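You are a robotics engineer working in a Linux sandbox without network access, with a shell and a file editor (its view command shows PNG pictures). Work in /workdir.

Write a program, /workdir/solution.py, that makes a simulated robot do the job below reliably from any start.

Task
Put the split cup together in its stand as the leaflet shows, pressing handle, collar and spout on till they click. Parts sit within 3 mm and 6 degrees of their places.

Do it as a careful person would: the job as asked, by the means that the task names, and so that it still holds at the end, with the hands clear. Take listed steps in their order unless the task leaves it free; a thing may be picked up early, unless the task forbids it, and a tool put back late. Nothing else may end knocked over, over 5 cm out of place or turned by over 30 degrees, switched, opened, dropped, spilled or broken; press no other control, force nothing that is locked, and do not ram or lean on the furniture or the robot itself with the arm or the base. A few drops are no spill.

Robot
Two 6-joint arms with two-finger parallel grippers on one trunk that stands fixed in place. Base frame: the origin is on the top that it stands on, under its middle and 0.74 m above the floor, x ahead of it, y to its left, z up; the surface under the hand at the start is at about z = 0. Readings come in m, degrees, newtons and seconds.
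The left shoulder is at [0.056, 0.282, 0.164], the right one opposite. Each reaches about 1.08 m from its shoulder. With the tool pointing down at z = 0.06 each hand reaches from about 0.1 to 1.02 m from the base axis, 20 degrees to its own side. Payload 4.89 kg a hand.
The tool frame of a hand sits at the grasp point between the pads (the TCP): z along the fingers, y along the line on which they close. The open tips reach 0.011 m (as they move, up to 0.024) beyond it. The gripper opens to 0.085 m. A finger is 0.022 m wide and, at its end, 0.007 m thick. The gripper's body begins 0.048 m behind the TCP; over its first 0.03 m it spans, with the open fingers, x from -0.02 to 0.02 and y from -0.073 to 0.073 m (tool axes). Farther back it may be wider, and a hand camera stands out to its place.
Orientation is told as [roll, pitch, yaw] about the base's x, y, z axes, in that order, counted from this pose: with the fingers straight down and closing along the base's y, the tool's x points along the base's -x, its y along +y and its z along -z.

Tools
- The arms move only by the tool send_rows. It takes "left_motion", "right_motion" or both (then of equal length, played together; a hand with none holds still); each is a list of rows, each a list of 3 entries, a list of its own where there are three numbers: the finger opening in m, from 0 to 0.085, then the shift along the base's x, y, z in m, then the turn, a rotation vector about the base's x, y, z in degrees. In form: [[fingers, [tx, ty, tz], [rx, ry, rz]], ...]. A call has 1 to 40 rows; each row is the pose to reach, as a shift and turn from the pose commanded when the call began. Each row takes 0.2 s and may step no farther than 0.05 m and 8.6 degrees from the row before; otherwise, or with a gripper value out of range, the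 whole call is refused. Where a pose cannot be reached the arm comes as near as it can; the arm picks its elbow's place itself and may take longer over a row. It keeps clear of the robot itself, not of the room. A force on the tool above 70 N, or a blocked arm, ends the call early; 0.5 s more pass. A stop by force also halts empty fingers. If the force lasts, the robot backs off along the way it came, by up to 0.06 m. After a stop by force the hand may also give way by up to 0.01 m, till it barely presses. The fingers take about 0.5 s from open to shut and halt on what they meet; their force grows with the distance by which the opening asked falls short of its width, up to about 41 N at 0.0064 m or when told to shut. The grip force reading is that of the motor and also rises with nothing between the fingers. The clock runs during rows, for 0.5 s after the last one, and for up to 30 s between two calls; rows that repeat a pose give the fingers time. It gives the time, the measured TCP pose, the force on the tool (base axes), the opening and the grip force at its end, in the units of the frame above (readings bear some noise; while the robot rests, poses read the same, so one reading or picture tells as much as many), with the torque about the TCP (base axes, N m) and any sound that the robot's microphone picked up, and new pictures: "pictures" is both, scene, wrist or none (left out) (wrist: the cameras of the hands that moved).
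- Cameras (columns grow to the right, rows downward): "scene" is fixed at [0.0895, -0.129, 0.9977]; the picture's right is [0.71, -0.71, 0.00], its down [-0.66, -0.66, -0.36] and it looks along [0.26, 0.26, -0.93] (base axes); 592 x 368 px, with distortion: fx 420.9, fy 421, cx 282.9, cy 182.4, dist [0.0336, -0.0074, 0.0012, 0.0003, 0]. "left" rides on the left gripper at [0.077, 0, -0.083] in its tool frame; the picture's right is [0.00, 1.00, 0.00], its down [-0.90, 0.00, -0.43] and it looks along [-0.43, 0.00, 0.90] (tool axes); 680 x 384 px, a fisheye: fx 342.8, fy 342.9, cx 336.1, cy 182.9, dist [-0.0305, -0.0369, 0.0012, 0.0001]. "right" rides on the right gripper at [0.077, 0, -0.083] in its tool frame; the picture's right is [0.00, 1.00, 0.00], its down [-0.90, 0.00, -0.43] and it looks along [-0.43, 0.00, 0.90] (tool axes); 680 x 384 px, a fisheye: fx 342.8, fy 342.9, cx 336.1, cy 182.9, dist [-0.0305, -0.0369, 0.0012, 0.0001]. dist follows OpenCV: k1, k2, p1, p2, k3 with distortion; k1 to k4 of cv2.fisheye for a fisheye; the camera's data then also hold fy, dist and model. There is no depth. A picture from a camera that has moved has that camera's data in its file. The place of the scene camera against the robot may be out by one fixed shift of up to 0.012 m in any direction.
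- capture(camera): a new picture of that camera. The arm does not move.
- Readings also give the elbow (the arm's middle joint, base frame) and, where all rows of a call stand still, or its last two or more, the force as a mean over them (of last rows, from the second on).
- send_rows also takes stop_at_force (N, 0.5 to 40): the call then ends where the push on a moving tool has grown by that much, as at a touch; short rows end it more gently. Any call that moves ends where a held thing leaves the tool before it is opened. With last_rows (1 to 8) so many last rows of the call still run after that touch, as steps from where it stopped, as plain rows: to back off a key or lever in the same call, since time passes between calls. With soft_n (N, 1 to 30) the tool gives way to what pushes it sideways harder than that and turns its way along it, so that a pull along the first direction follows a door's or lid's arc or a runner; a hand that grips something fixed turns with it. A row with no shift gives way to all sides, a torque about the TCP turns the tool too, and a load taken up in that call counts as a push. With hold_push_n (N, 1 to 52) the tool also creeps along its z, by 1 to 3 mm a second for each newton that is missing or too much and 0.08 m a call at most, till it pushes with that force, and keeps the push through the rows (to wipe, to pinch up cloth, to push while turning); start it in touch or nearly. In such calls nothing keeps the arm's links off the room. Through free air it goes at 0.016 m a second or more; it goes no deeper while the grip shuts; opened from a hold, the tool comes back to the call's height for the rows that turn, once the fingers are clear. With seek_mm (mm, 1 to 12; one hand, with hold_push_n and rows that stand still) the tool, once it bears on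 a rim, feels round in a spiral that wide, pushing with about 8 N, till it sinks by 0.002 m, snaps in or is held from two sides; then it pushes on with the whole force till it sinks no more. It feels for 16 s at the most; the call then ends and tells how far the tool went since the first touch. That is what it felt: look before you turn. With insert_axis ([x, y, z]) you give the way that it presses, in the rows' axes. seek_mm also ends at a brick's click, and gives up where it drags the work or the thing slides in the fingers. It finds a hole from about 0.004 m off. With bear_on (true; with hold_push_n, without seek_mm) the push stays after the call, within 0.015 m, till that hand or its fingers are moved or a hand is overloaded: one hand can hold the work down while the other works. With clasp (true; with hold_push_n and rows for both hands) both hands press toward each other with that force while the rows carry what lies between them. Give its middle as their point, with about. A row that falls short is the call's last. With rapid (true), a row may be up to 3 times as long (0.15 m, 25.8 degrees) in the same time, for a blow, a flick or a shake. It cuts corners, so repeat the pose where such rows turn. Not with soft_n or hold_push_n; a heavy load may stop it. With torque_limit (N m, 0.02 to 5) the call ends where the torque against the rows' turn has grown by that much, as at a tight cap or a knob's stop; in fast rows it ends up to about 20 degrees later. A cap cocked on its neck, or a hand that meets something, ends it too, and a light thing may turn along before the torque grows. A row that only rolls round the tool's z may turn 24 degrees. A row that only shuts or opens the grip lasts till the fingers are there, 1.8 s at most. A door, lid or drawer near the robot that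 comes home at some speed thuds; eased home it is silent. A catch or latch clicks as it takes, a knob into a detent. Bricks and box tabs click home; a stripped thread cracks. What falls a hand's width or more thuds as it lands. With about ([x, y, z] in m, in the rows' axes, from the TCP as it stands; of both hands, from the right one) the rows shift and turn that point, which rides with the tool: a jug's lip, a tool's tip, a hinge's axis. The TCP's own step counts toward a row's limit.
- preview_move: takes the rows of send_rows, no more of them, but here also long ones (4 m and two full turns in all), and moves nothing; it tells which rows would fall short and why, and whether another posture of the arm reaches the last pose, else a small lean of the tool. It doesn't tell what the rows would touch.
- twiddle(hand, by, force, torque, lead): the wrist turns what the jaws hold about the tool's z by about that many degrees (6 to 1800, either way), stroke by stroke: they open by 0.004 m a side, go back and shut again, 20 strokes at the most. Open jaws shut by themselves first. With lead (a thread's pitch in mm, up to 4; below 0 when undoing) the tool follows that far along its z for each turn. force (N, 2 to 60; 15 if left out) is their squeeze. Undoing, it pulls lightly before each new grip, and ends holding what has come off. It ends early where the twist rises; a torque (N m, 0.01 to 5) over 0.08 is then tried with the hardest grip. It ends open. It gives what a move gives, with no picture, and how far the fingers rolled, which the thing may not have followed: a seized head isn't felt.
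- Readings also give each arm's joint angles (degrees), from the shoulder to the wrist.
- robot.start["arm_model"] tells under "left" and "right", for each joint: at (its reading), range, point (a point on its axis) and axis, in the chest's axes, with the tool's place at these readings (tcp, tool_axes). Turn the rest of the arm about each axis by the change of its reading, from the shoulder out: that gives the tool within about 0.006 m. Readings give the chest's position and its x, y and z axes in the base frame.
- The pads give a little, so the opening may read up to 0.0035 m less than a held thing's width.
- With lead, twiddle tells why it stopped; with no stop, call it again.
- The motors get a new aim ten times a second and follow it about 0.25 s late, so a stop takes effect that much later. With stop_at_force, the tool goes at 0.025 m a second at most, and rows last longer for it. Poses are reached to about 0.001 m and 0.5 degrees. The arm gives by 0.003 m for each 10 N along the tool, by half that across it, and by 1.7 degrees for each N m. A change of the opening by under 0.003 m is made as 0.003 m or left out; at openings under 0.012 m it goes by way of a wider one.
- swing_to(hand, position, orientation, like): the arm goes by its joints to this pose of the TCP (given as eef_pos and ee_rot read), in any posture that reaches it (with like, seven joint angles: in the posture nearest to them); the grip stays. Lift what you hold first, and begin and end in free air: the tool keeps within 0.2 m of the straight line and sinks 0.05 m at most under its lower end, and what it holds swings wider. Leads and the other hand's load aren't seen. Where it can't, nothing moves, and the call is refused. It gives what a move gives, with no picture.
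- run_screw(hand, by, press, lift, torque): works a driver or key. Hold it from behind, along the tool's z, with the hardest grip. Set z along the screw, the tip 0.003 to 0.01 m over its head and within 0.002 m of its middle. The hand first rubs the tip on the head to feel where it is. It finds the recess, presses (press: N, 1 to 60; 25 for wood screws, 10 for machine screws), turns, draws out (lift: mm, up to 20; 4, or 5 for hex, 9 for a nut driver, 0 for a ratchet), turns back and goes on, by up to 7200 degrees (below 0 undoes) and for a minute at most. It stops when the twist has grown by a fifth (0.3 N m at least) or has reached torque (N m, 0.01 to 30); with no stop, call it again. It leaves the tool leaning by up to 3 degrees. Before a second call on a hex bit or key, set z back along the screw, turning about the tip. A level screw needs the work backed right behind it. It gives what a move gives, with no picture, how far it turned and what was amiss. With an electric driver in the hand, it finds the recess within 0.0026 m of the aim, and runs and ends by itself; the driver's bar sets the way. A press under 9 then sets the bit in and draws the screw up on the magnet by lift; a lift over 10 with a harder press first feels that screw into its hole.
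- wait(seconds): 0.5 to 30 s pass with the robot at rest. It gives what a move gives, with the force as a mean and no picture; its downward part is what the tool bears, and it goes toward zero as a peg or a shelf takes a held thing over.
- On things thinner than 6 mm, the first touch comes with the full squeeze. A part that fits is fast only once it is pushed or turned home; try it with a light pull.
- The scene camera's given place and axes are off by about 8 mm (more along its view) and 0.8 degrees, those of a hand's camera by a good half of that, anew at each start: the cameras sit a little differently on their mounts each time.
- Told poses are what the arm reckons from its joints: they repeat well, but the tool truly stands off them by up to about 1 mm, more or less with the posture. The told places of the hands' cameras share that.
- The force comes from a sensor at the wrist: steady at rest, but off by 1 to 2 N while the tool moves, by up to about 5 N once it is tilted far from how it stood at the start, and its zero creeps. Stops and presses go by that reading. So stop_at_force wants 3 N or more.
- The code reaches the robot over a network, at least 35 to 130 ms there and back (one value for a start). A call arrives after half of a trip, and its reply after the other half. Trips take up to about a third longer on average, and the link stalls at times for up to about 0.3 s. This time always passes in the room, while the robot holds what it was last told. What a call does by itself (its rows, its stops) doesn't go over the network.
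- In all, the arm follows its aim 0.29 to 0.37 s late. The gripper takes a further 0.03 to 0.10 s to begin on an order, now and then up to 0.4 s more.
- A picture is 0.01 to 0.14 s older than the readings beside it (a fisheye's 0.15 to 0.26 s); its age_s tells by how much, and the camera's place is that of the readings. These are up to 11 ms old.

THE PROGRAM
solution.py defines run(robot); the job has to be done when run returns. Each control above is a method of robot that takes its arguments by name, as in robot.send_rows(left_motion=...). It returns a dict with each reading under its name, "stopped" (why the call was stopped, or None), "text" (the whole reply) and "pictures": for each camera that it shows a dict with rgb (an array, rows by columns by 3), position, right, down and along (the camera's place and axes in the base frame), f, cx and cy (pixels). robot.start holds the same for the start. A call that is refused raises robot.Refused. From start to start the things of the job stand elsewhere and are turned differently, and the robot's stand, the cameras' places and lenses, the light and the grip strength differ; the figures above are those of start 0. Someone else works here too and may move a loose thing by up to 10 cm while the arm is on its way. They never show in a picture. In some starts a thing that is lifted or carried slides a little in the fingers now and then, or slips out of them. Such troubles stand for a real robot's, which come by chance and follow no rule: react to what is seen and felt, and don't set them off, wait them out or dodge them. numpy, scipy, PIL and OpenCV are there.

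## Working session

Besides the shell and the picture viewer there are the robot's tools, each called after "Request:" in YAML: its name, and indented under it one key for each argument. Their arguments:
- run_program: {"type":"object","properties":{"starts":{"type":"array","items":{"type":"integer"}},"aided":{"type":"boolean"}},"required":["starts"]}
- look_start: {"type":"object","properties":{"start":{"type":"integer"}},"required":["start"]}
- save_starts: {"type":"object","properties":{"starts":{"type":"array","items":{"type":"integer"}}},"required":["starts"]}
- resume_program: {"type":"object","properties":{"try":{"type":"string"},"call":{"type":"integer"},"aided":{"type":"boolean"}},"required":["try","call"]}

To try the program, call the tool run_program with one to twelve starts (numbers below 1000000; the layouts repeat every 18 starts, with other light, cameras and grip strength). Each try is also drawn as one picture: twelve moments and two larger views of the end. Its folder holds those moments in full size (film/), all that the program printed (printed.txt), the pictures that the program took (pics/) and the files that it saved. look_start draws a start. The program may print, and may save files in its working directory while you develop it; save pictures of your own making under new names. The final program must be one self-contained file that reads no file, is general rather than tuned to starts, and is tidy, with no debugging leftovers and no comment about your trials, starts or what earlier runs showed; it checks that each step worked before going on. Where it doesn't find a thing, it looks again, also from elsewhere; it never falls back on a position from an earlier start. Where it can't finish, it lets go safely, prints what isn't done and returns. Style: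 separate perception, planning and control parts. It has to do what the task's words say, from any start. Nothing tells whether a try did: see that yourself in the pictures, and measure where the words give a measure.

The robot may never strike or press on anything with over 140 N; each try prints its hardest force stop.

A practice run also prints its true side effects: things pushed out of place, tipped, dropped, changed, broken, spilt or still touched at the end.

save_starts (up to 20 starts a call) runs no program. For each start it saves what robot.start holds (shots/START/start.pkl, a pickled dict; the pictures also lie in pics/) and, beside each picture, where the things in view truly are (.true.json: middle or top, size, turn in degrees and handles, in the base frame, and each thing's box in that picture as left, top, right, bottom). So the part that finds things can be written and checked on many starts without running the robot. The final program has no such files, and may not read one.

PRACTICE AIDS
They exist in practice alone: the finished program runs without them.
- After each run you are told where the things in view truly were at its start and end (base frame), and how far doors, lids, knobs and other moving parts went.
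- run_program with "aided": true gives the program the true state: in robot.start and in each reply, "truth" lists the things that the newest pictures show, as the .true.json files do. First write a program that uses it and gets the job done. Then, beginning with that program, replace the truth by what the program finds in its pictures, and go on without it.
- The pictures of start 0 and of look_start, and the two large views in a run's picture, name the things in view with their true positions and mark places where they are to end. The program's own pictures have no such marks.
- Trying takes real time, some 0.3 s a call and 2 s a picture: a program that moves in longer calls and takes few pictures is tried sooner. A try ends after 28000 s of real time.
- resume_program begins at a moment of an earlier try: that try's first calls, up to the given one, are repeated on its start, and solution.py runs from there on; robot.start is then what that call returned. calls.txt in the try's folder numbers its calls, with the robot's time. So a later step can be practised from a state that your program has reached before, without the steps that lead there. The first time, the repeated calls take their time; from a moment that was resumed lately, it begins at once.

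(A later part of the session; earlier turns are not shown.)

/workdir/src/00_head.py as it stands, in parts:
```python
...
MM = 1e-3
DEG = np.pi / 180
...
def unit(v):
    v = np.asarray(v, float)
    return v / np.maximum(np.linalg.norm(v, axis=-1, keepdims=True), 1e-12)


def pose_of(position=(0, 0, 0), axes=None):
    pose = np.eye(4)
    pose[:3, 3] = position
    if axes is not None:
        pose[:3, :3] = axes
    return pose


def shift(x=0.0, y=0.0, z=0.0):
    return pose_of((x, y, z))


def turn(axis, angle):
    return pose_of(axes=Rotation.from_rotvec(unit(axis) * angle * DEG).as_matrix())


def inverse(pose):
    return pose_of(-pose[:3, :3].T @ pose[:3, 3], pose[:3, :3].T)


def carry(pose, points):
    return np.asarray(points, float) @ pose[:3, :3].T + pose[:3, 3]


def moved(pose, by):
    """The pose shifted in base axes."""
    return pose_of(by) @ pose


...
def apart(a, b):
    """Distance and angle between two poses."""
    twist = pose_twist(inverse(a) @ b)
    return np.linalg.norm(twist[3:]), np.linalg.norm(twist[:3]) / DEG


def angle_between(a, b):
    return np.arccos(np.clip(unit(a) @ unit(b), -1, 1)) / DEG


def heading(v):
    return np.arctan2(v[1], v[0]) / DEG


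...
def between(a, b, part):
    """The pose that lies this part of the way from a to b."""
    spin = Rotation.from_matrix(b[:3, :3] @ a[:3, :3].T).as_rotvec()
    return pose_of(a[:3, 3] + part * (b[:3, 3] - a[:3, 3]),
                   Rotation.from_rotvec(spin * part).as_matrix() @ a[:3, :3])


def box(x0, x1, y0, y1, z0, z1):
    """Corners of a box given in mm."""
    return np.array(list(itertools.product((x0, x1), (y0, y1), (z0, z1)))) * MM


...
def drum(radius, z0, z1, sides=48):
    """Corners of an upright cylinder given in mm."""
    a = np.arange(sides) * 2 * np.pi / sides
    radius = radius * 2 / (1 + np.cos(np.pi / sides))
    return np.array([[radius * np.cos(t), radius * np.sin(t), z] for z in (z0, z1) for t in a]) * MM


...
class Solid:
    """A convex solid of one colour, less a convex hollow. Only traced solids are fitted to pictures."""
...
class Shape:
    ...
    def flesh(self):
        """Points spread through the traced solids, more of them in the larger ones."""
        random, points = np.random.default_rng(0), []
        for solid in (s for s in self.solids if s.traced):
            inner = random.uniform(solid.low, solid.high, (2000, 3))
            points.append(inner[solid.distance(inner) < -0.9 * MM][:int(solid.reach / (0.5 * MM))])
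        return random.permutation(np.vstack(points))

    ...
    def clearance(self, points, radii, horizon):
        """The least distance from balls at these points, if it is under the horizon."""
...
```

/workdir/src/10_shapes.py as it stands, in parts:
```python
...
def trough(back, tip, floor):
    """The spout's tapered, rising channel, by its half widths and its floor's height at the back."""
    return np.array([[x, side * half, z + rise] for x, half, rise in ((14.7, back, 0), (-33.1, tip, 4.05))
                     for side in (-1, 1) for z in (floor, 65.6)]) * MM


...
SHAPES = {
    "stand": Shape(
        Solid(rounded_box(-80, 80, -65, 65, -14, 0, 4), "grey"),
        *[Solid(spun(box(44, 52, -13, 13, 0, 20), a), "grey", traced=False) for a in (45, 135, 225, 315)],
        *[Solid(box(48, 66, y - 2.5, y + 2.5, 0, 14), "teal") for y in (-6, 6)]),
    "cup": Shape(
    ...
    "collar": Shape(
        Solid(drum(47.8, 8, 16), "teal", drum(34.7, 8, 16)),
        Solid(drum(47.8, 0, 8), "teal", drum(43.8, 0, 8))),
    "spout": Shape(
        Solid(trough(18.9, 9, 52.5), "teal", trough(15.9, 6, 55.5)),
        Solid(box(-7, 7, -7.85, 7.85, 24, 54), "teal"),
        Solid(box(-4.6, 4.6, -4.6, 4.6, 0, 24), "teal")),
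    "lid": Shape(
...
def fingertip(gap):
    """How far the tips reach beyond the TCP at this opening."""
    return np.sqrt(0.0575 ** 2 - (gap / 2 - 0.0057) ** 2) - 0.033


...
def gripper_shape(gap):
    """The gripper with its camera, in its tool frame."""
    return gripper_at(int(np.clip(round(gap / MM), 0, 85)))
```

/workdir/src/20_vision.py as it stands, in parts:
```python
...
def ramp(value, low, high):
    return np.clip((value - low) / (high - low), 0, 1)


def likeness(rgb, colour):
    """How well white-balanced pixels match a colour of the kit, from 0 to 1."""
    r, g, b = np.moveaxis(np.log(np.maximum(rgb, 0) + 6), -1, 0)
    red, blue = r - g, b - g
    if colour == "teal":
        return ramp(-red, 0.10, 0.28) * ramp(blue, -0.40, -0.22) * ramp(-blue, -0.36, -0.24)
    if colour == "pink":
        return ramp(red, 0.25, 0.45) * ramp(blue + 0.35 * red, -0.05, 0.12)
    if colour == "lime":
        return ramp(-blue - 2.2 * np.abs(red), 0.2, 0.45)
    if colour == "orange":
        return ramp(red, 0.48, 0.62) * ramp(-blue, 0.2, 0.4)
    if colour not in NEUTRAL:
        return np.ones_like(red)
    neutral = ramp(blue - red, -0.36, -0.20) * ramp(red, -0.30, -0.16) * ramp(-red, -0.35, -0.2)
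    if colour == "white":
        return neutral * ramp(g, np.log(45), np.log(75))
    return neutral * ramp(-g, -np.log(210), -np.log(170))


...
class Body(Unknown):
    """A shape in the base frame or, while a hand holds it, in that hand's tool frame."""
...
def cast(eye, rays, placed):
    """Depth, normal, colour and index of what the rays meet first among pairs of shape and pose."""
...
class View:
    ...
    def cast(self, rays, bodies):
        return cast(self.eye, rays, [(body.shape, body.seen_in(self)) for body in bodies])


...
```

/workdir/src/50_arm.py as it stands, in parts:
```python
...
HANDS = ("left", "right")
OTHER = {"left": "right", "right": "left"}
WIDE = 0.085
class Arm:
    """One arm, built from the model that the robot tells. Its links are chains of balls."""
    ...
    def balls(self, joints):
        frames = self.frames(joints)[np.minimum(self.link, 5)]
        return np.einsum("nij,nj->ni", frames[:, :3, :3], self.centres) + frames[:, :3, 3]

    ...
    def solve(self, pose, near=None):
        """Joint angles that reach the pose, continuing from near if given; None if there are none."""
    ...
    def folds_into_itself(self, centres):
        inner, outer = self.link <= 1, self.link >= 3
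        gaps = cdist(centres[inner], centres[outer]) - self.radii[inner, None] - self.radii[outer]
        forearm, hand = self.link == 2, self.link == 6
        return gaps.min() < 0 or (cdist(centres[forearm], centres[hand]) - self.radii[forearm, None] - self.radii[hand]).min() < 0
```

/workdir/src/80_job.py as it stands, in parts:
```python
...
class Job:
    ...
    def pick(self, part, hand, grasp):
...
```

View /workdir/dev/sheet.png

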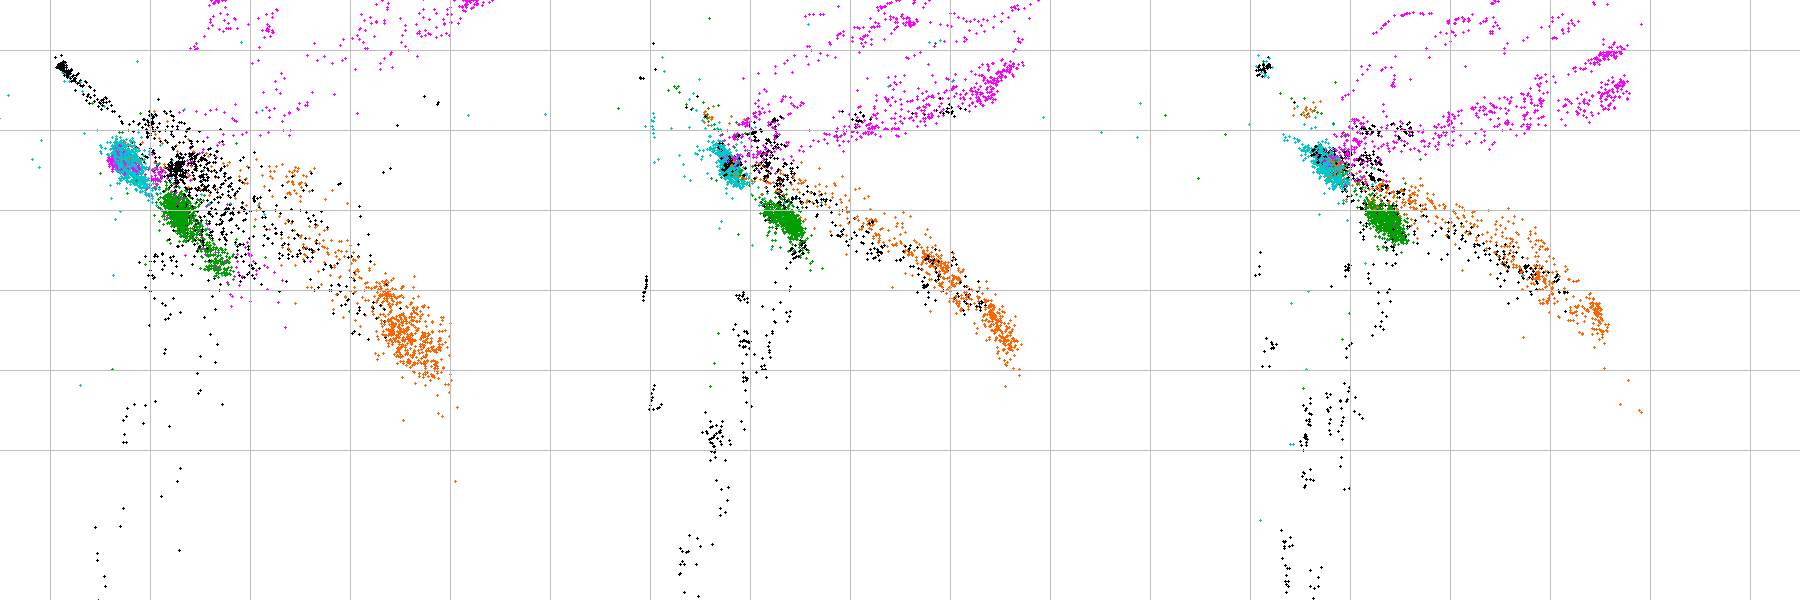

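```bash
cd /workdir; cp -r src dev/src_010; python3 - <<'E'
import re
def sub(f,a,b):
    s=open(f).read(); assert s.count(a)==1,(f,a,s.count(a)); open(f,'w').write(s.replace(a,b))
sub('src/20_vision.py','ramp(red, 0.48, 0.62) * ramp(-blue, 0.2, 0.4)','ramp(red, 0.35, 0.5) * ramp(-blue, 0.18, 0.3)')
sub('src/10_shapes.py','((14.7, back, 0), (-33.1, tip, 4.05))','((14.5, back, 0), (-33.4, tip, 4.1))')
sub('src/10_shapes.py','for z in (floor, 65.6)','for z in (floor, 65.5)')
sub('src/10_shapes.py','''trough(18.9, 9, 52.5), "teal", trough(15.9, 6, 55.5)),
        Solid(box(-7, 7, -7.85, 7.85, 24, 54), "teal"),
        Solid(box(-4.6, 4.6, -4.6, 4.6, 0, 24), "teal")),''','''trough(19, 9, 52.5), "teal", trough(16, 6, 55.5)),
        Solid(box(-7, 7, -7.7, 7.7, 24, 52), "teal"),
        Solid(box(-4.5, 4.5, -4.5, 4.5, 0, 24), "teal")),''')
sub('src/10_shapes.py','''        Solid(drum(47.8, 8, 16), "teal", drum(34.7, 8, 16)),
        Solid(drum(47.8, 0, 8), "teal", drum(43.8, 0, 8))),''','''        Solid(drum(47.9, 8, 16), "teal", drum(34.6, 8, 16)),
        Solid(drum(47.9, 0, 8), "teal", drum(45, 0, 8))),''')
E
cat > src/55_grasps.py <<'E'


# ======================================================================================
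# Planning, part 2: the leaflet's steps, and the ways to hold and press each part
# ======================================================================================

@dataclass
class Step:
    kind: str
    seats: list             # where the part may end, in the stand's frame for the cup and else in the cup's
    entry: float            # the height over its seat at which it first meets what takes it
    let_go: float = 0.0     # the height from which it slides home by itself
    clicks: bool = False


def groove(kind, offset):
    """A divider's step. It fits either way round and either way up."""
    flips = (np.eye(4), shift(z=75 * MM) @ turn(X, 180))
    seats = [shift(0, offset * MM, 4 * MM) @ turn(Z, yaw) @ flip for yaw in (0, 180) for flip in flips]
    return Step(kind, seats, 76 * MM, let_go=20 * MM)


def any_yaw(height):
    return [shift(z=height * MM) @ turn(Z, yaw) for yaw in range(0, 360, 30)]


LEAFLET = [
    Step("cup", [np.eye(4)], 20 * MM),
    groove("long divider", 0),
    groove("medium divider", 13), groove("medium divider", -13),
    groove("short divider", 26), groove("short divider", -26),
    Step("handle", [shift(56 * MM, 0, 36 * MM)], 24 * MM, clicks=True),
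    Step("collar", any_yaw(72), 8 * MM, clicks=True),
    Step("spout", [shift(-56.3 * MM, 0, 36 * MM)], 28 * MM, clicks=True),
    Step("lid", any_yaw(81), 7 * MM),
]


@dataclass(eq=False)
class Grasp:
    pose: np.ndarray        # the tool in the part's frame
    width: float
    opening: float
    cost: float = 0.0


ALL_ROUND = range(0, 360, 15)


def pinches(point, across, approach, width, depths, leans=(0,), cost=0.0, spare=9):
    """Grasps at a point, in mm, with the tips this far beyond it. The camera may be on either side."""
    grasps = []
    for depth, lean, side in itertools.product(depths, leans, (1, -1)):
        along, closing = turn(across, lean)[:3, :3] @ unit(approach), side * unit(across)
        origin = np.array(point) * MM + along * (depth * MM - fingertip(width * MM))
        pose = pose_of(origin, np.column_stack([np.cross(closing, along), closing, along]))
        grasps.append(Grasp(pose, width * MM, min((width + spare) * MM, WIDE), cost + (depths[0] - depth) / 20))
    return grasps


def radial(angle):
    return turn(Z, angle)[:3, 0]


def grasps_of(kind):
    """Batches of grasps; those that hold the part best cost least."""
    fan = (0, -15, 15, -30, 30, -45, 45)
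    if kind == "cup":
        for side in (1, -1):
            yield pinches((0, side * 40.9, 70), Y, -Z, 4.7, [10], fan)
        for x, width in ((57, 20), (-57, 16)):
            yield pinches((x, 0, 46), Y, -Z, width, [7], ALL_ROUND, 0.5)
        yield pinches((-57, 0, 46), Z, X, 28, [7], ALL_ROUND, 0.5)
        yield pinches((57, 0, 30.3), Z, X, 59.5, [7], ALL_ROUND, 0.5)
        yield pinches((56, 0, 10), Y, Z, 6, [8], fan, 0.5)
    elif kind == "handle":
        for z in (-3, -10):
            yield pinches((44.45, 0, z), X, -Z, 14.5, [6, 3, 0, -2.5], ALL_ROUND, abs(z) / 40)
            yield pinches((44.45, 0, z), Y, -Z, 17.2, [5], ALL_ROUND, 0.1)
        for x in (21, 15, 27):
            yield pinches((x, 0, 29), Z, X, 10, [6, 3, 0, -2.5], ALL_ROUND, abs(x - 21) / 40)
            yield pinches((x, 0, 29), Y, -Z, 18, [6], ALL_ROUND, 0.1)
    elif kind == "collar":
        for angle in range(0, 360, 30):
            yield pinches(40.4 * radial(angle) + 12 * Z, radial(angle), -Z, 15, [3.5], fan[:3])
            yield pinches(40.4 * radial(angle) + 8 * Z, radial(angle), Z, 15, [6], fan[:3], 0.2)
            yield pinches(41 * radial(angle) + 8 * Z, Z, -radial(angle), 16, [6], fan[:5], 0.5)
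    elif kind == "spout":
        for side in (1, -1):
            yield pinches((2, side * 14.9, 62.5), (-0.204, side * 0.979, 0), -Z, 3, [3.2], fan[:3])
        yield pinches((0, 0, 36), X, Y, 14, [6, 3, 0], ALL_ROUND, 0.5)
        yield pinches((0, 0, 36), Y, X, 15.4, [6, 3, 0], ALL_ROUND, 0.5)
    elif kind == "lid":
        for angle in range(0, 180, 30):
            yield pinches((0, 0, 28), radial(angle), -Z, 23.4, [10, 5], ALL_ROUND, spare=14)
            yield pinches((0, 0, 8.5), radial(angle), Z, 78.2, [5, 2], fan[:3], 0.5)
        for angle in range(0, 360, 30):
            yield pinches(29 * radial(angle) + 5 * Z, Z, -radial(angle), 10, [6], cost=0.5)
    else:
        length = 2 * SHAPES[kind].high[0] / MM
        for side in (1, -1):
            yield pinches((0, 0, 37.5 + side * 29.5), Y, -side * Z, 3, [8], fan)
            yield pinches((side * (length / 2 - 8), 0, 37.5), Y, -side * X, 3, [8], fan, 0.3)
            for across, width in ((X, length), (Z, 75)):
                for aside in (0, 15, -15):
                    yield pinches(37.5 * Z + aside * np.cross(across, Y), across, side * Y, width, [2.2],
                                  cost=0.5 + abs(aside) / 100, spare=14)


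def clear_of_part(kind, grasp):
    gripper = gripper_shape(grasp.opening)
    return SHAPES[kind].clearance(carry(grasp.pose, gripper.skin), np.zeros(len(gripper.skin)), 2 * MM) > 1.5 * MM


@functools.lru_cache(maxsize=None)
def usable_grasps(kind):
    return [grasp for batch in grasps_of(kind) for grasp in batch if clear_of_part(kind, grasp)]


def presses_of(kind):
    """Ways to set the fingertips on top of a seated part."""
    if kind == "collar":
        return [press for angle in range(0, 180, 30) for press in pinches((0, 0, 16), radial(angle), -Z, 72, [0], spare=0)]
    if kind == "spout":
        return pinches((4, 0, 67.3), Y, -Z, 21, [0], spare=0)
    top = (3.5, 0, 34) if kind == "handle" else (0, 0, SHAPES[kind].high[2] / MM)
    return pinches(top, Y, -Z, 0, [0], spare=0)
E
cat > src/60_planner.py <<'E'


# ======================================================================================
# Planning, part 3: postures, routes, grasps and viewpoints that keep clear of things
# ======================================================================================

STANDOFF, LIFT, CRUISE = 50 * MM, 45 * MM, 0.13
HORIZON, MOST_LEAN = 15 * MM, 65


def backed_off(tool, distance=STANDOFF):
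    return tool @ shift(z=-distance)


def raised(pose, height):
    return moved(pose, height * Z)


def lean_of(tool):
    return angle_between(tool[:3, 2], -Z)


def camera_pose(target, azimuth, slant, distance, offset=0):
    """A camera that sees the target along a line this far from the vertical, offset degrees toward the fingers."""
    level = turn(Z, azimuth)
    sight = (level @ turn(Y, -slant))[:3, :3] @ -Z
    axes = (level @ turn(Y, offset - slant))[:3, :3] @ np.column_stack([Y, X, -Z])
    return pose_of(target - distance * sight, axes)


def hand_bodies(tool, gap, load=None):
    """A gripper at this pose and what it holds, as bodies in the base frame."""
    return [Body("gripper", tool, shape=gripper_shape(gap))] + ([Body(load.kind, tool @ load.pose)] if load else [])


def clearances(movers, bodies, horizon=HORIZON):
    """For each body, how far the movers are from it, if that is under the horizon."""
    least = np.full(len(bodies), horizon)
    for mover, (k, body) in itertools.product(movers, enumerate(bodies)):
        local, shape = inverse(body.pose) @ mover.pose, mover.shape
        if body.shape.clearance(carry(local, [shape.middle]), np.array([shape.radius]), horizon) < horizon:
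            least[k] = body.shape.clearance(carry(local, shape.skin), np.zeros(len(shape.skin)), least[k])
    return least


@dataclass
class Handover:
    """The giver holds the part at this pose, and the other hand takes it with this grasp."""
    pose: np.ndarray
    grasp: Grasp


class Planner:
    def __init__(self, driver, scene, cameras):
        self.driver, self.scene, self.cameras, self.arms = driver, scene, cameras, driver.arms

    # ---- postures ----

    def arms_are_apart(self, hand, joints, other_joints, close=False):
        """Whether the two arms keep off each other. If close, the grippers are left to a finer test."""
        arm, other = self.arms[hand], self.arms[OTHER[hand]]
        gaps = cdist(arm.balls(joints), other.balls(other_joints)) - arm.radii[:, None] - other.radii
        return gaps[~(close & (arm.link == 6)[:, None] & (other.link == 6))].min() > 12 * MM

    def arm_is_clear(self, hand, joints, bodies):
        """Whether the links keep off the bodies and each other."""
        arm = self.arms[hand]
        centres, links = arm.balls(joints), (arm.link > 0) & (arm.link < 6)
        return not arm.folds_into_itself(centres) and all(
            body.shape.clearance(carry(inverse(body.pose), centres[links]), arm.radii[links], MM) > 0 for body in bodies)

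    def posture(self, hand, tool, gap, bodies, margin, near=None):
        """Joint angles that put the tool there with the margin all round the gripper, or None."""
        joints = self.arms[hand].solve(tool, near)
        if (joints is None or not self.arm_is_clear(hand, joints, bodies)
                or clearances(hand_bodies(tool, gap), bodies, 2 * margin).min() < margin):
            return None
        return joints

    def parking(self, hand):
        """A posture in front of the arm's own shoulder."""
        arm = self.arms[hand]
        return arm.solve(pose_of((arm.points[0, 0] + 0.36, 0.68 * arm.points[0, 1], 0.27), np.diag([-1, 1, -1])))

    # ---- grasps ----

    def can_grasp(self, hand, grasp, pose, bodies, lift=LIFT):
        """Whether the hand can come to this grasp of a part so placed, and raise it or lower it there."""
        tool = pose @ grasp.pose
        joints = self.posture(hand, tool, grasp.opening, bodies, 1.2 * MM) if lean_of(tool) < MOST_LEAN else None
        return joints is not None and all(
            self.posture(hand, there, grasp.opening, bodies, 1.2 * MM, joints) is not None
            for there in (backed_off(tool), backed_off(tool, STANDOFF / 3), raised(tool, lift), raised(tool, lift / 3)))

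    def awkwardness(self, hand, tool):
        """A cost for a leaning tool, a long reach and a wrist that is rolled far round."""
        to_base = (self.arms[hand].points[0] - tool[:3, 3]) * [1, 1, 0]
        return (lean_of(tool) / 45) ** 2 + 3 * np.linalg.norm(to_base) + (angle_between(tool[:3, 0], to_base) / 180) ** 2

    def options(self, hands, grasps, poses):
        """Tuples of cost, hand, grasp and pose for holding a part at one of the poses, cheapest first."""
        return sorted(((grasp.cost + self.awkwardness(hand, pose @ grasp.pose), hand, grasp, pose)
                       for hand, grasp, pose in itertools.product(hands, grasps, poses)
                       if lean_of(pose @ grasp.pose) < MOST_LEAN), key=lambda option: option[0])

    def can_fit(self, hand, grasp, step, seat, bodies):
        return self.can_grasp(hand, grasp, raised(seat, step.let_go), bodies, step.entry - step.let_go + 15 * MM)

    def seat_for(self, hand, grasp, step, seats, bodies, pose):
        """The best of the seats to which the hand can bring the part from this pose with this grasp, or None."""
        options = sorted(self.options([hand], [grasp], seats), key=lambda o: o[0] + apart(o[3], pose)[1] / 120)
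        return next((seat for *_, seat in options if self.can_fit(hand, grasp, step, seat, bodies)), None)

    def choose_grasp(self, part, step, seats, spurned):
        """The hand and grasp that can fit the part or, failing that, pass it to the other hand. None if there is none."""
        bodies = self.scene.bodies(part)
        picks = [(cost + spurned[hand, grasp], hand, grasp)
                 for cost, hand, grasp, _ in self.options(HANDS, usable_grasps(part.kind), [part.pose])]
        picks.sort(key=lambda pick: pick[0])
        can_pick = functools.lru_cache(maxsize=None)(lambda hand, grasp: self.can_grasp(hand, grasp, part.pose, bodies))
        direct = [(cost + onward + apart(part.pose, seat)[1] / 120, hand, grasp, seat) for cost, hand, grasp in picks
                  for onward, _, _, seat in self.options([hand], [grasp], seats)]
        for _, hand, grasp, seat in sorted(direct, key=lambda option: option[0]):
            if can_pick(hand, grasp) and self.can_fit(hand, grasp, step, seat, bodies):
                return hand, grasp
        feasible = ((hand, grasp) for _, hand, grasp in picks if can_pick(hand, grasp))
        return next(((hand, grasp) for hand, grasp in itertools.islice(feasible, 12)
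                     if next(self.handovers(hand, grasp, part.kind, step, seats, bodies), None)), None)

    def handovers(self, giver, hold, kind, step, seats, bodies):
        """Yields ways for the other hand to take the part in mid-air with a grasp that can fit it."""
        taker = OTHER[giver]
        giving = [Body("gripper", pose, shape=gripper_shape(gap))
                  for pose, gap in ((hold.pose, hold.width), (hold.pose, hold.opening), (backed_off(hold.pose, 15 * MM), hold.opening))]
        tried = set()
        for _, _, grasp, seat in self.options([taker], usable_grasps(kind), seats):
            taking = [body for back in (0, 15 * MM) for body in hand_bodies(backed_off(grasp.pose, back), grasp.opening)]
            if (grasp in tried or angle_between(grasp.pose[:3, 2], hold.pose[:3, 2]) < 55
                    or clearances(taking, giving).min() < 6 * MM or not self.can_fit(taker, grasp, step, seat, bodies)):
                continue
            tried.add(grasp)
            for pose in self.meetings(giver, hold, grasp):
                tools = {giver: pose @ hold.pose, taker: pose @ grasp.pose}
                joints = {hand: self.posture(hand, tools[hand], WIDE, bodies, 20 * MM) for hand in HANDS}
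                if (all(joints[hand] is not None and self.arms[hand].solve(backed_off(tools[hand]), joints[hand]) is not None
                        for hand in HANDS) and self.arms_are_apart(giver, joints[giver], joints[taker], close=True)):
                    yield Handover(pose, grasp)
                    break

    def meetings(self, giver, hold, grasp):
        """Poses of a part high over the board at which each hand comes to it from its own side."""
        ways = hold.pose[:3, 2], grasp.pose[:3, 2]
        across = unit(ways[0] - ways[1])
        onward = ways[0] + ways[1] + 0.05 * np.cross(across, hold.pose[:3, 1])
        sideways = -np.sign(self.arms[giver].points[0, 1]) * Y
        axes = Rotation.align_vectors([sideways, -Z], [across, unit(onward)], weights=[np.inf, 1])[0].as_matrix()
        for pitch, roll, x, yaw in itertools.product((-20, -50, 10), (0, 20, -20), (0.36, 0.44), (0, 25, -25)):
            yield shift(x, 0, 0.26) @ turn(Z, yaw) @ turn(Y, pitch) @ turn(X, roll) @ pose_of(axes=axes)

    # ---- routes ----

    def climb(self, hand, joints, gap, load, height):
        """Postures that raise the tool till all that it carries is above the height; None if it can't."""
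        arm = self.arms[hand]
        tool, path = arm.tool(joints), [joints]
        rise = height - min(carry(body.pose, body.shape.corners)[:, 2].min() for body in hand_bodies(tool, gap, load))
        for level in np.linspace(0, rise, int(rise / (15 * MM)) + 2)[1:] if rise > 0 else ():
            path.append(arm.solve(raised(tool, level), path[-1]))
            if path[-1] is None:
                return None
        return path

    @staticmethod
    def swing(postures):
        """Close-set postures on straight lines in joint space through these."""
        path = []
        for a, b in zip(postures, postures[1:]):
            count = int(np.abs(b - a) @ [0.7, 0.7, 0.6, 0.3, 0.3, 0.15] / 1.5) + 1
            path += [a + (b - a) * (k + 1) / count for k in range(count)]
        return path

    def route(self, hand, goal):
        """Tool poses on a clear way to the goal posture, over the top of things; None if there is none."""
        driver, arm, other = self.driver, self.arms[hand], OTHER[hand]
        start, other_joints = driver.joints(hand), driver.joints(other)
        gap, load = max(driver.gap(hand), driver.opening[hand]), self.scene.load(hand)
        bodies = self.scene.bodies() + hand_bodies(driver.tool(other), driver.gap(other), self.scene.load(other))

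        def room(joints):
            return clearances(hand_bodies(arm.tool(joints), gap, load), bodies)

        def links_clear(joints):
            return self.arm_is_clear(hand, joints, bodies) and self.arms_are_apart(hand, joints, other_joints, close=True)

        if room(goal).min() < 0 or not links_clear(goal):
            return None
        margins = np.minimum(room(start), room(goal))
        margins, grace = np.minimum(0.7 * margins, margins - MM), 0 if links_clear(start) else 5
        distance, angle = apart(arm.tool(start), arm.tool(goal))
        heights = (0,) * int(distance < 0.04 and angle < 20) + (CRUISE, CRUISE + 0.04, CRUISE + 0.1)
        behind = [arm.solve(backed_off(arm.tool(joints), 0.08), joints) for joints in (start, goal)]
        behind = [joints for joints in behind if joints is not None]
        for via, height in itertools.product(([], behind, [self.parking(hand)]), heights):
            up, down = (self.climb(hand, joints, gap, load, height) for joints in (start, goal))
            if up and down:
                path = up[1:] + self.swing([up[-1], *via, down[-1]]) + down[-2::-1]
                if all(np.all(room(joints) >= margins) and (k < grace or links_clear(joints)) for k, joints in enumerate(path)):
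                    return [arm.tool(joints) for joints in path]
        return None

    # ---- viewpoints ----

    def lookout(self, hand, target, azimuth, slant, distance, offset=0):
        """A clear posture for such a look at the target, or None."""
        tool = camera_pose(target, azimuth, slant, distance, offset) @ inverse(self.cameras[hand].pose)
        return self.posture(hand, tool, WIDE, self.scene.bodies(), 20 * MM)

    def watching(self, hand, tools, gap, shape, pose):
        """Postures from which the hand sees a part that the other hand works on at these tool poses, best first."""
        worker, now = OTHER[hand], self.driver.joints(hand)
        working = [joints for joints in (self.arms[worker].solve(tool) for tool in tools) if joints is not None]
        points = carry(pose, shape.flesh[:60])
        target, first_eye = points.mean(0), (tools[0] @ self.cameras[worker].pose)[:3, 3]
        placed = [(shape, pose), (gripper_shape(gap), tools[0]), *[(body.shape, body.pose) for body in self.scene.bodies()]]

        def worth(joints):
            camera = self.arms[hand].tool(joints) @ self.cameras[hand].pose
            eye = camera[:3, 3]
            if angle_between(camera[:3, 2], target - eye) > 20:
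                return -1
            seen = np.mean(cast(eye, unit(points - eye), placed)[3] == 0)
            crossing = abs(np.sin((heading(eye - target) - heading(first_eye - target)) * DEG))
            return (seen * (0.4 + 0.6 * min(crossing, 0.8)) * (0.25 / np.linalg.norm(eye - target)) ** 0.5
                    - np.abs(joints - now).sum() / 3000 + 0.1 * (joints is now))

        ahead = heading(target - self.arms[hand].points[0])
        options = [self.lookout(hand, target, ahead + swing, slant, distance, 6)
                   for swing in range(-100, 101, 20) for slant in (45, 60) for distance in (0.24, 0.3)]
        options = [joints for joints in options + [now] if joints is not None
                   and all(self.arms_are_apart(hand, joints, other) for other in working)]
        return sorted(options, key=worth, reverse=True)
E
cat > src/70_control.py <<'E'


# ======================================================================================
# Control: turning poses into rows, and reading the robot
# ======================================================================================

class Mishap(Exception):
    """A move went wrong in a way that a new look and a new plan may mend."""


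class Stuck(Exception):
    """The job can't be carried further."""


class Driver:
    """Sends the moves. It keeps count of the clicks heard, and of each hand's last commanded pose."""
    STEP, TURN = 35 * MM, 6.5

    def __init__(self, robot):
        self.robot, self.reading = robot, robot.start
        self.opening = {hand: min(self.gap(hand), WIDE) for hand in HANDS}
        self.aim = {hand: self.tool(hand) for hand in HANDS}
        self.gripping, self.clicks = set(), 0
        chest = pose_of(robot.start["chest position"], np.transpose(robot.start["chest axes"]))
        self.arms = {hand: Arm(robot.start["arm_model"][hand], chest) for hand in HANDS}

    def tool(self, hand):
        axes = Rotation.from_euler("xyz", self.reading[hand + "_ee_rot"], degrees=True).as_matrix()
        return pose_of(self.reading[hand + "_eef_pos"], axes * [-1, 1, -1])

    def joints(self, hand):
        return np.array(self.reading[hand + "_joint angles"])[self.arms[hand].real]

    def gap(self, hand):
        return self.reading[hand + "_finger_gap"]

    def holds(self, hand):
        return hand in self.gripping and self.gap(hand) > 1.2 * MM

    def note(self, reading):
        self.reading = reading
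        heard = [line for line in reading["text"].splitlines() if line.startswith("heard")]
        self.clicks += any("snap" in line or "click" in line for line in heard)

    def send(self, hand, poses, **options):
        """One call with a row for each pose. Returns why it was stopped, or None."""
        aim = self.aim[hand]
        rows = [[self.opening[hand], (pose[:3, 3] - aim[:3, 3]).tolist(),
                 Rotation.from_matrix(pose[:3, :3] @ aim[:3, :3].T).as_rotvec(degrees=True).tolist()] for pose in poses]
        try:
            self.note(self.robot.send_rows(**{hand + "_motion": rows}, **options))
        except self.robot.Refused as refusal:
            raise Mishap(f"a move was refused: {refusal}") from None
        distance, angle = apart(self.tool(hand), poses[-1])
        followed = not self.reading["stopped"] and distance < 1.2 * MM and angle < 0.8
        self.aim[hand] = poses[-1] if followed else self.tool(hand)
        return self.reading["stopped"]

    def rows_along(self, hand, path, step):
        """Poses for the rows of a move along the path, which starts and ends gently."""
        path = [self.aim[hand], *path]
        lengths = np.cumsum([0] + [max(np.divide(apart(a, b), (step, self.TURN))) + 1e-6 for a, b in zip(path, path[1:])])
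        count = int(lengths[-1]) + 3
        speeds = np.minimum(np.minimum(np.arange(1, count + 1), np.arange(count, 0, -1)), 2.5)
        speeds = np.r_[speeds[:count // 2], np.full(max(0, int(np.ceil(lengths[-1] - speeds.sum() / 2.5))), 2.5),
                       speeds[count // 2:]]
        marks = np.interp(np.cumsum(speeds) * lengths[-1] / speeds.sum(), lengths, np.arange(len(path)))
        return [between(path[int(m)], path[min(int(m) + 1, len(path) - 1)], m % 1) for m in marks]

    def follow(self, hand, path, step=STEP, **options):
        """Moves along the path in as few calls as the limits allow. Returns why it was stopped, or None."""
        rows = self.rows_along(hand, path, step)
        while rows:
            count = len(list(itertools.takewhile(lambda pose: apart(self.aim[hand], pose)[1] < 120, rows[:38])))
            stopped = self.send(hand, rows[:count] + 2 * [rows[count - 1]], **options)
            if hand in self.gripping and not self.holds(hand):
                raise Mishap("the part slipped out of the fingers")
            if stopped:
                return stopped
            distance, angle = apart(self.tool(hand), rows[count - 1])
            if distance > 10 * MM or angle > 4:
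                return "the arm fell short"
            rows = rows[count:]
        return None

    def move(self, hand, path, step=STEP):
        stopped = self.follow(hand, path, step)
        if stopped:
            raise Mishap(stopped)

    def back_off(self, hand, distance=STANDOFF):
        """Draws the empty hand back along its fingers; the robot may stop once as they come free."""
        goal = backed_off(self.aim[hand], distance)
        if self.follow(hand, [goal], 10 * MM):
            self.move(hand, [goal], 10 * MM)

    def trim(self, hand, tool, point):
        """Creeps on till the point, which rides with the tool, reads as where this tool pose puts it."""
        self.move(hand, [tool], 4 * MM)
        for _ in range(4):
            error = carry(tool, point) - carry(self.tool(hand), point)
            if np.hypot(*error[:2]) < 0.25 * MM:
                return
            self.send(hand, 2 * [moved(self.aim[hand], 0.7 * error * [1, 1, 0])])

    def feel(self, hand, way, force, step=5 * MM):
        """Shifts the tool slowly by this vector. Returns whether it met something first."""
        stopped = self.follow(hand, [moved(self.aim[hand], way)], step, stop_at_force=force)
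        if stopped and not any(word in stopped for word in ("force", "blocked")):
            raise Mishap(stopped)
        return bool(stopped)

    def fingers(self, hand, opening):
        self.opening[hand] = float(opening)
        self.gripping.discard(hand)
        self.send(hand, 3 * [self.aim[hand]])

    def grip(self, hand):
        self.fingers(hand, 0)
        self.gripping.add(hand)

    def push(self, hand, force):
        """Presses along the fingers with the force for a few seconds."""
        self.send(hand, 15 * [self.aim[hand]], hold_push_n=force)

    def pictures(self, hands):
        """Lets the arms come to rest, then takes these hands' pictures."""
        self.note(self.robot.wait(seconds=0.5))
        return [np.asarray(self.robot.capture(camera=hand)["pictures"][hand]["rgb"]) for hand in hands]
E
```

```text
(no output)
```

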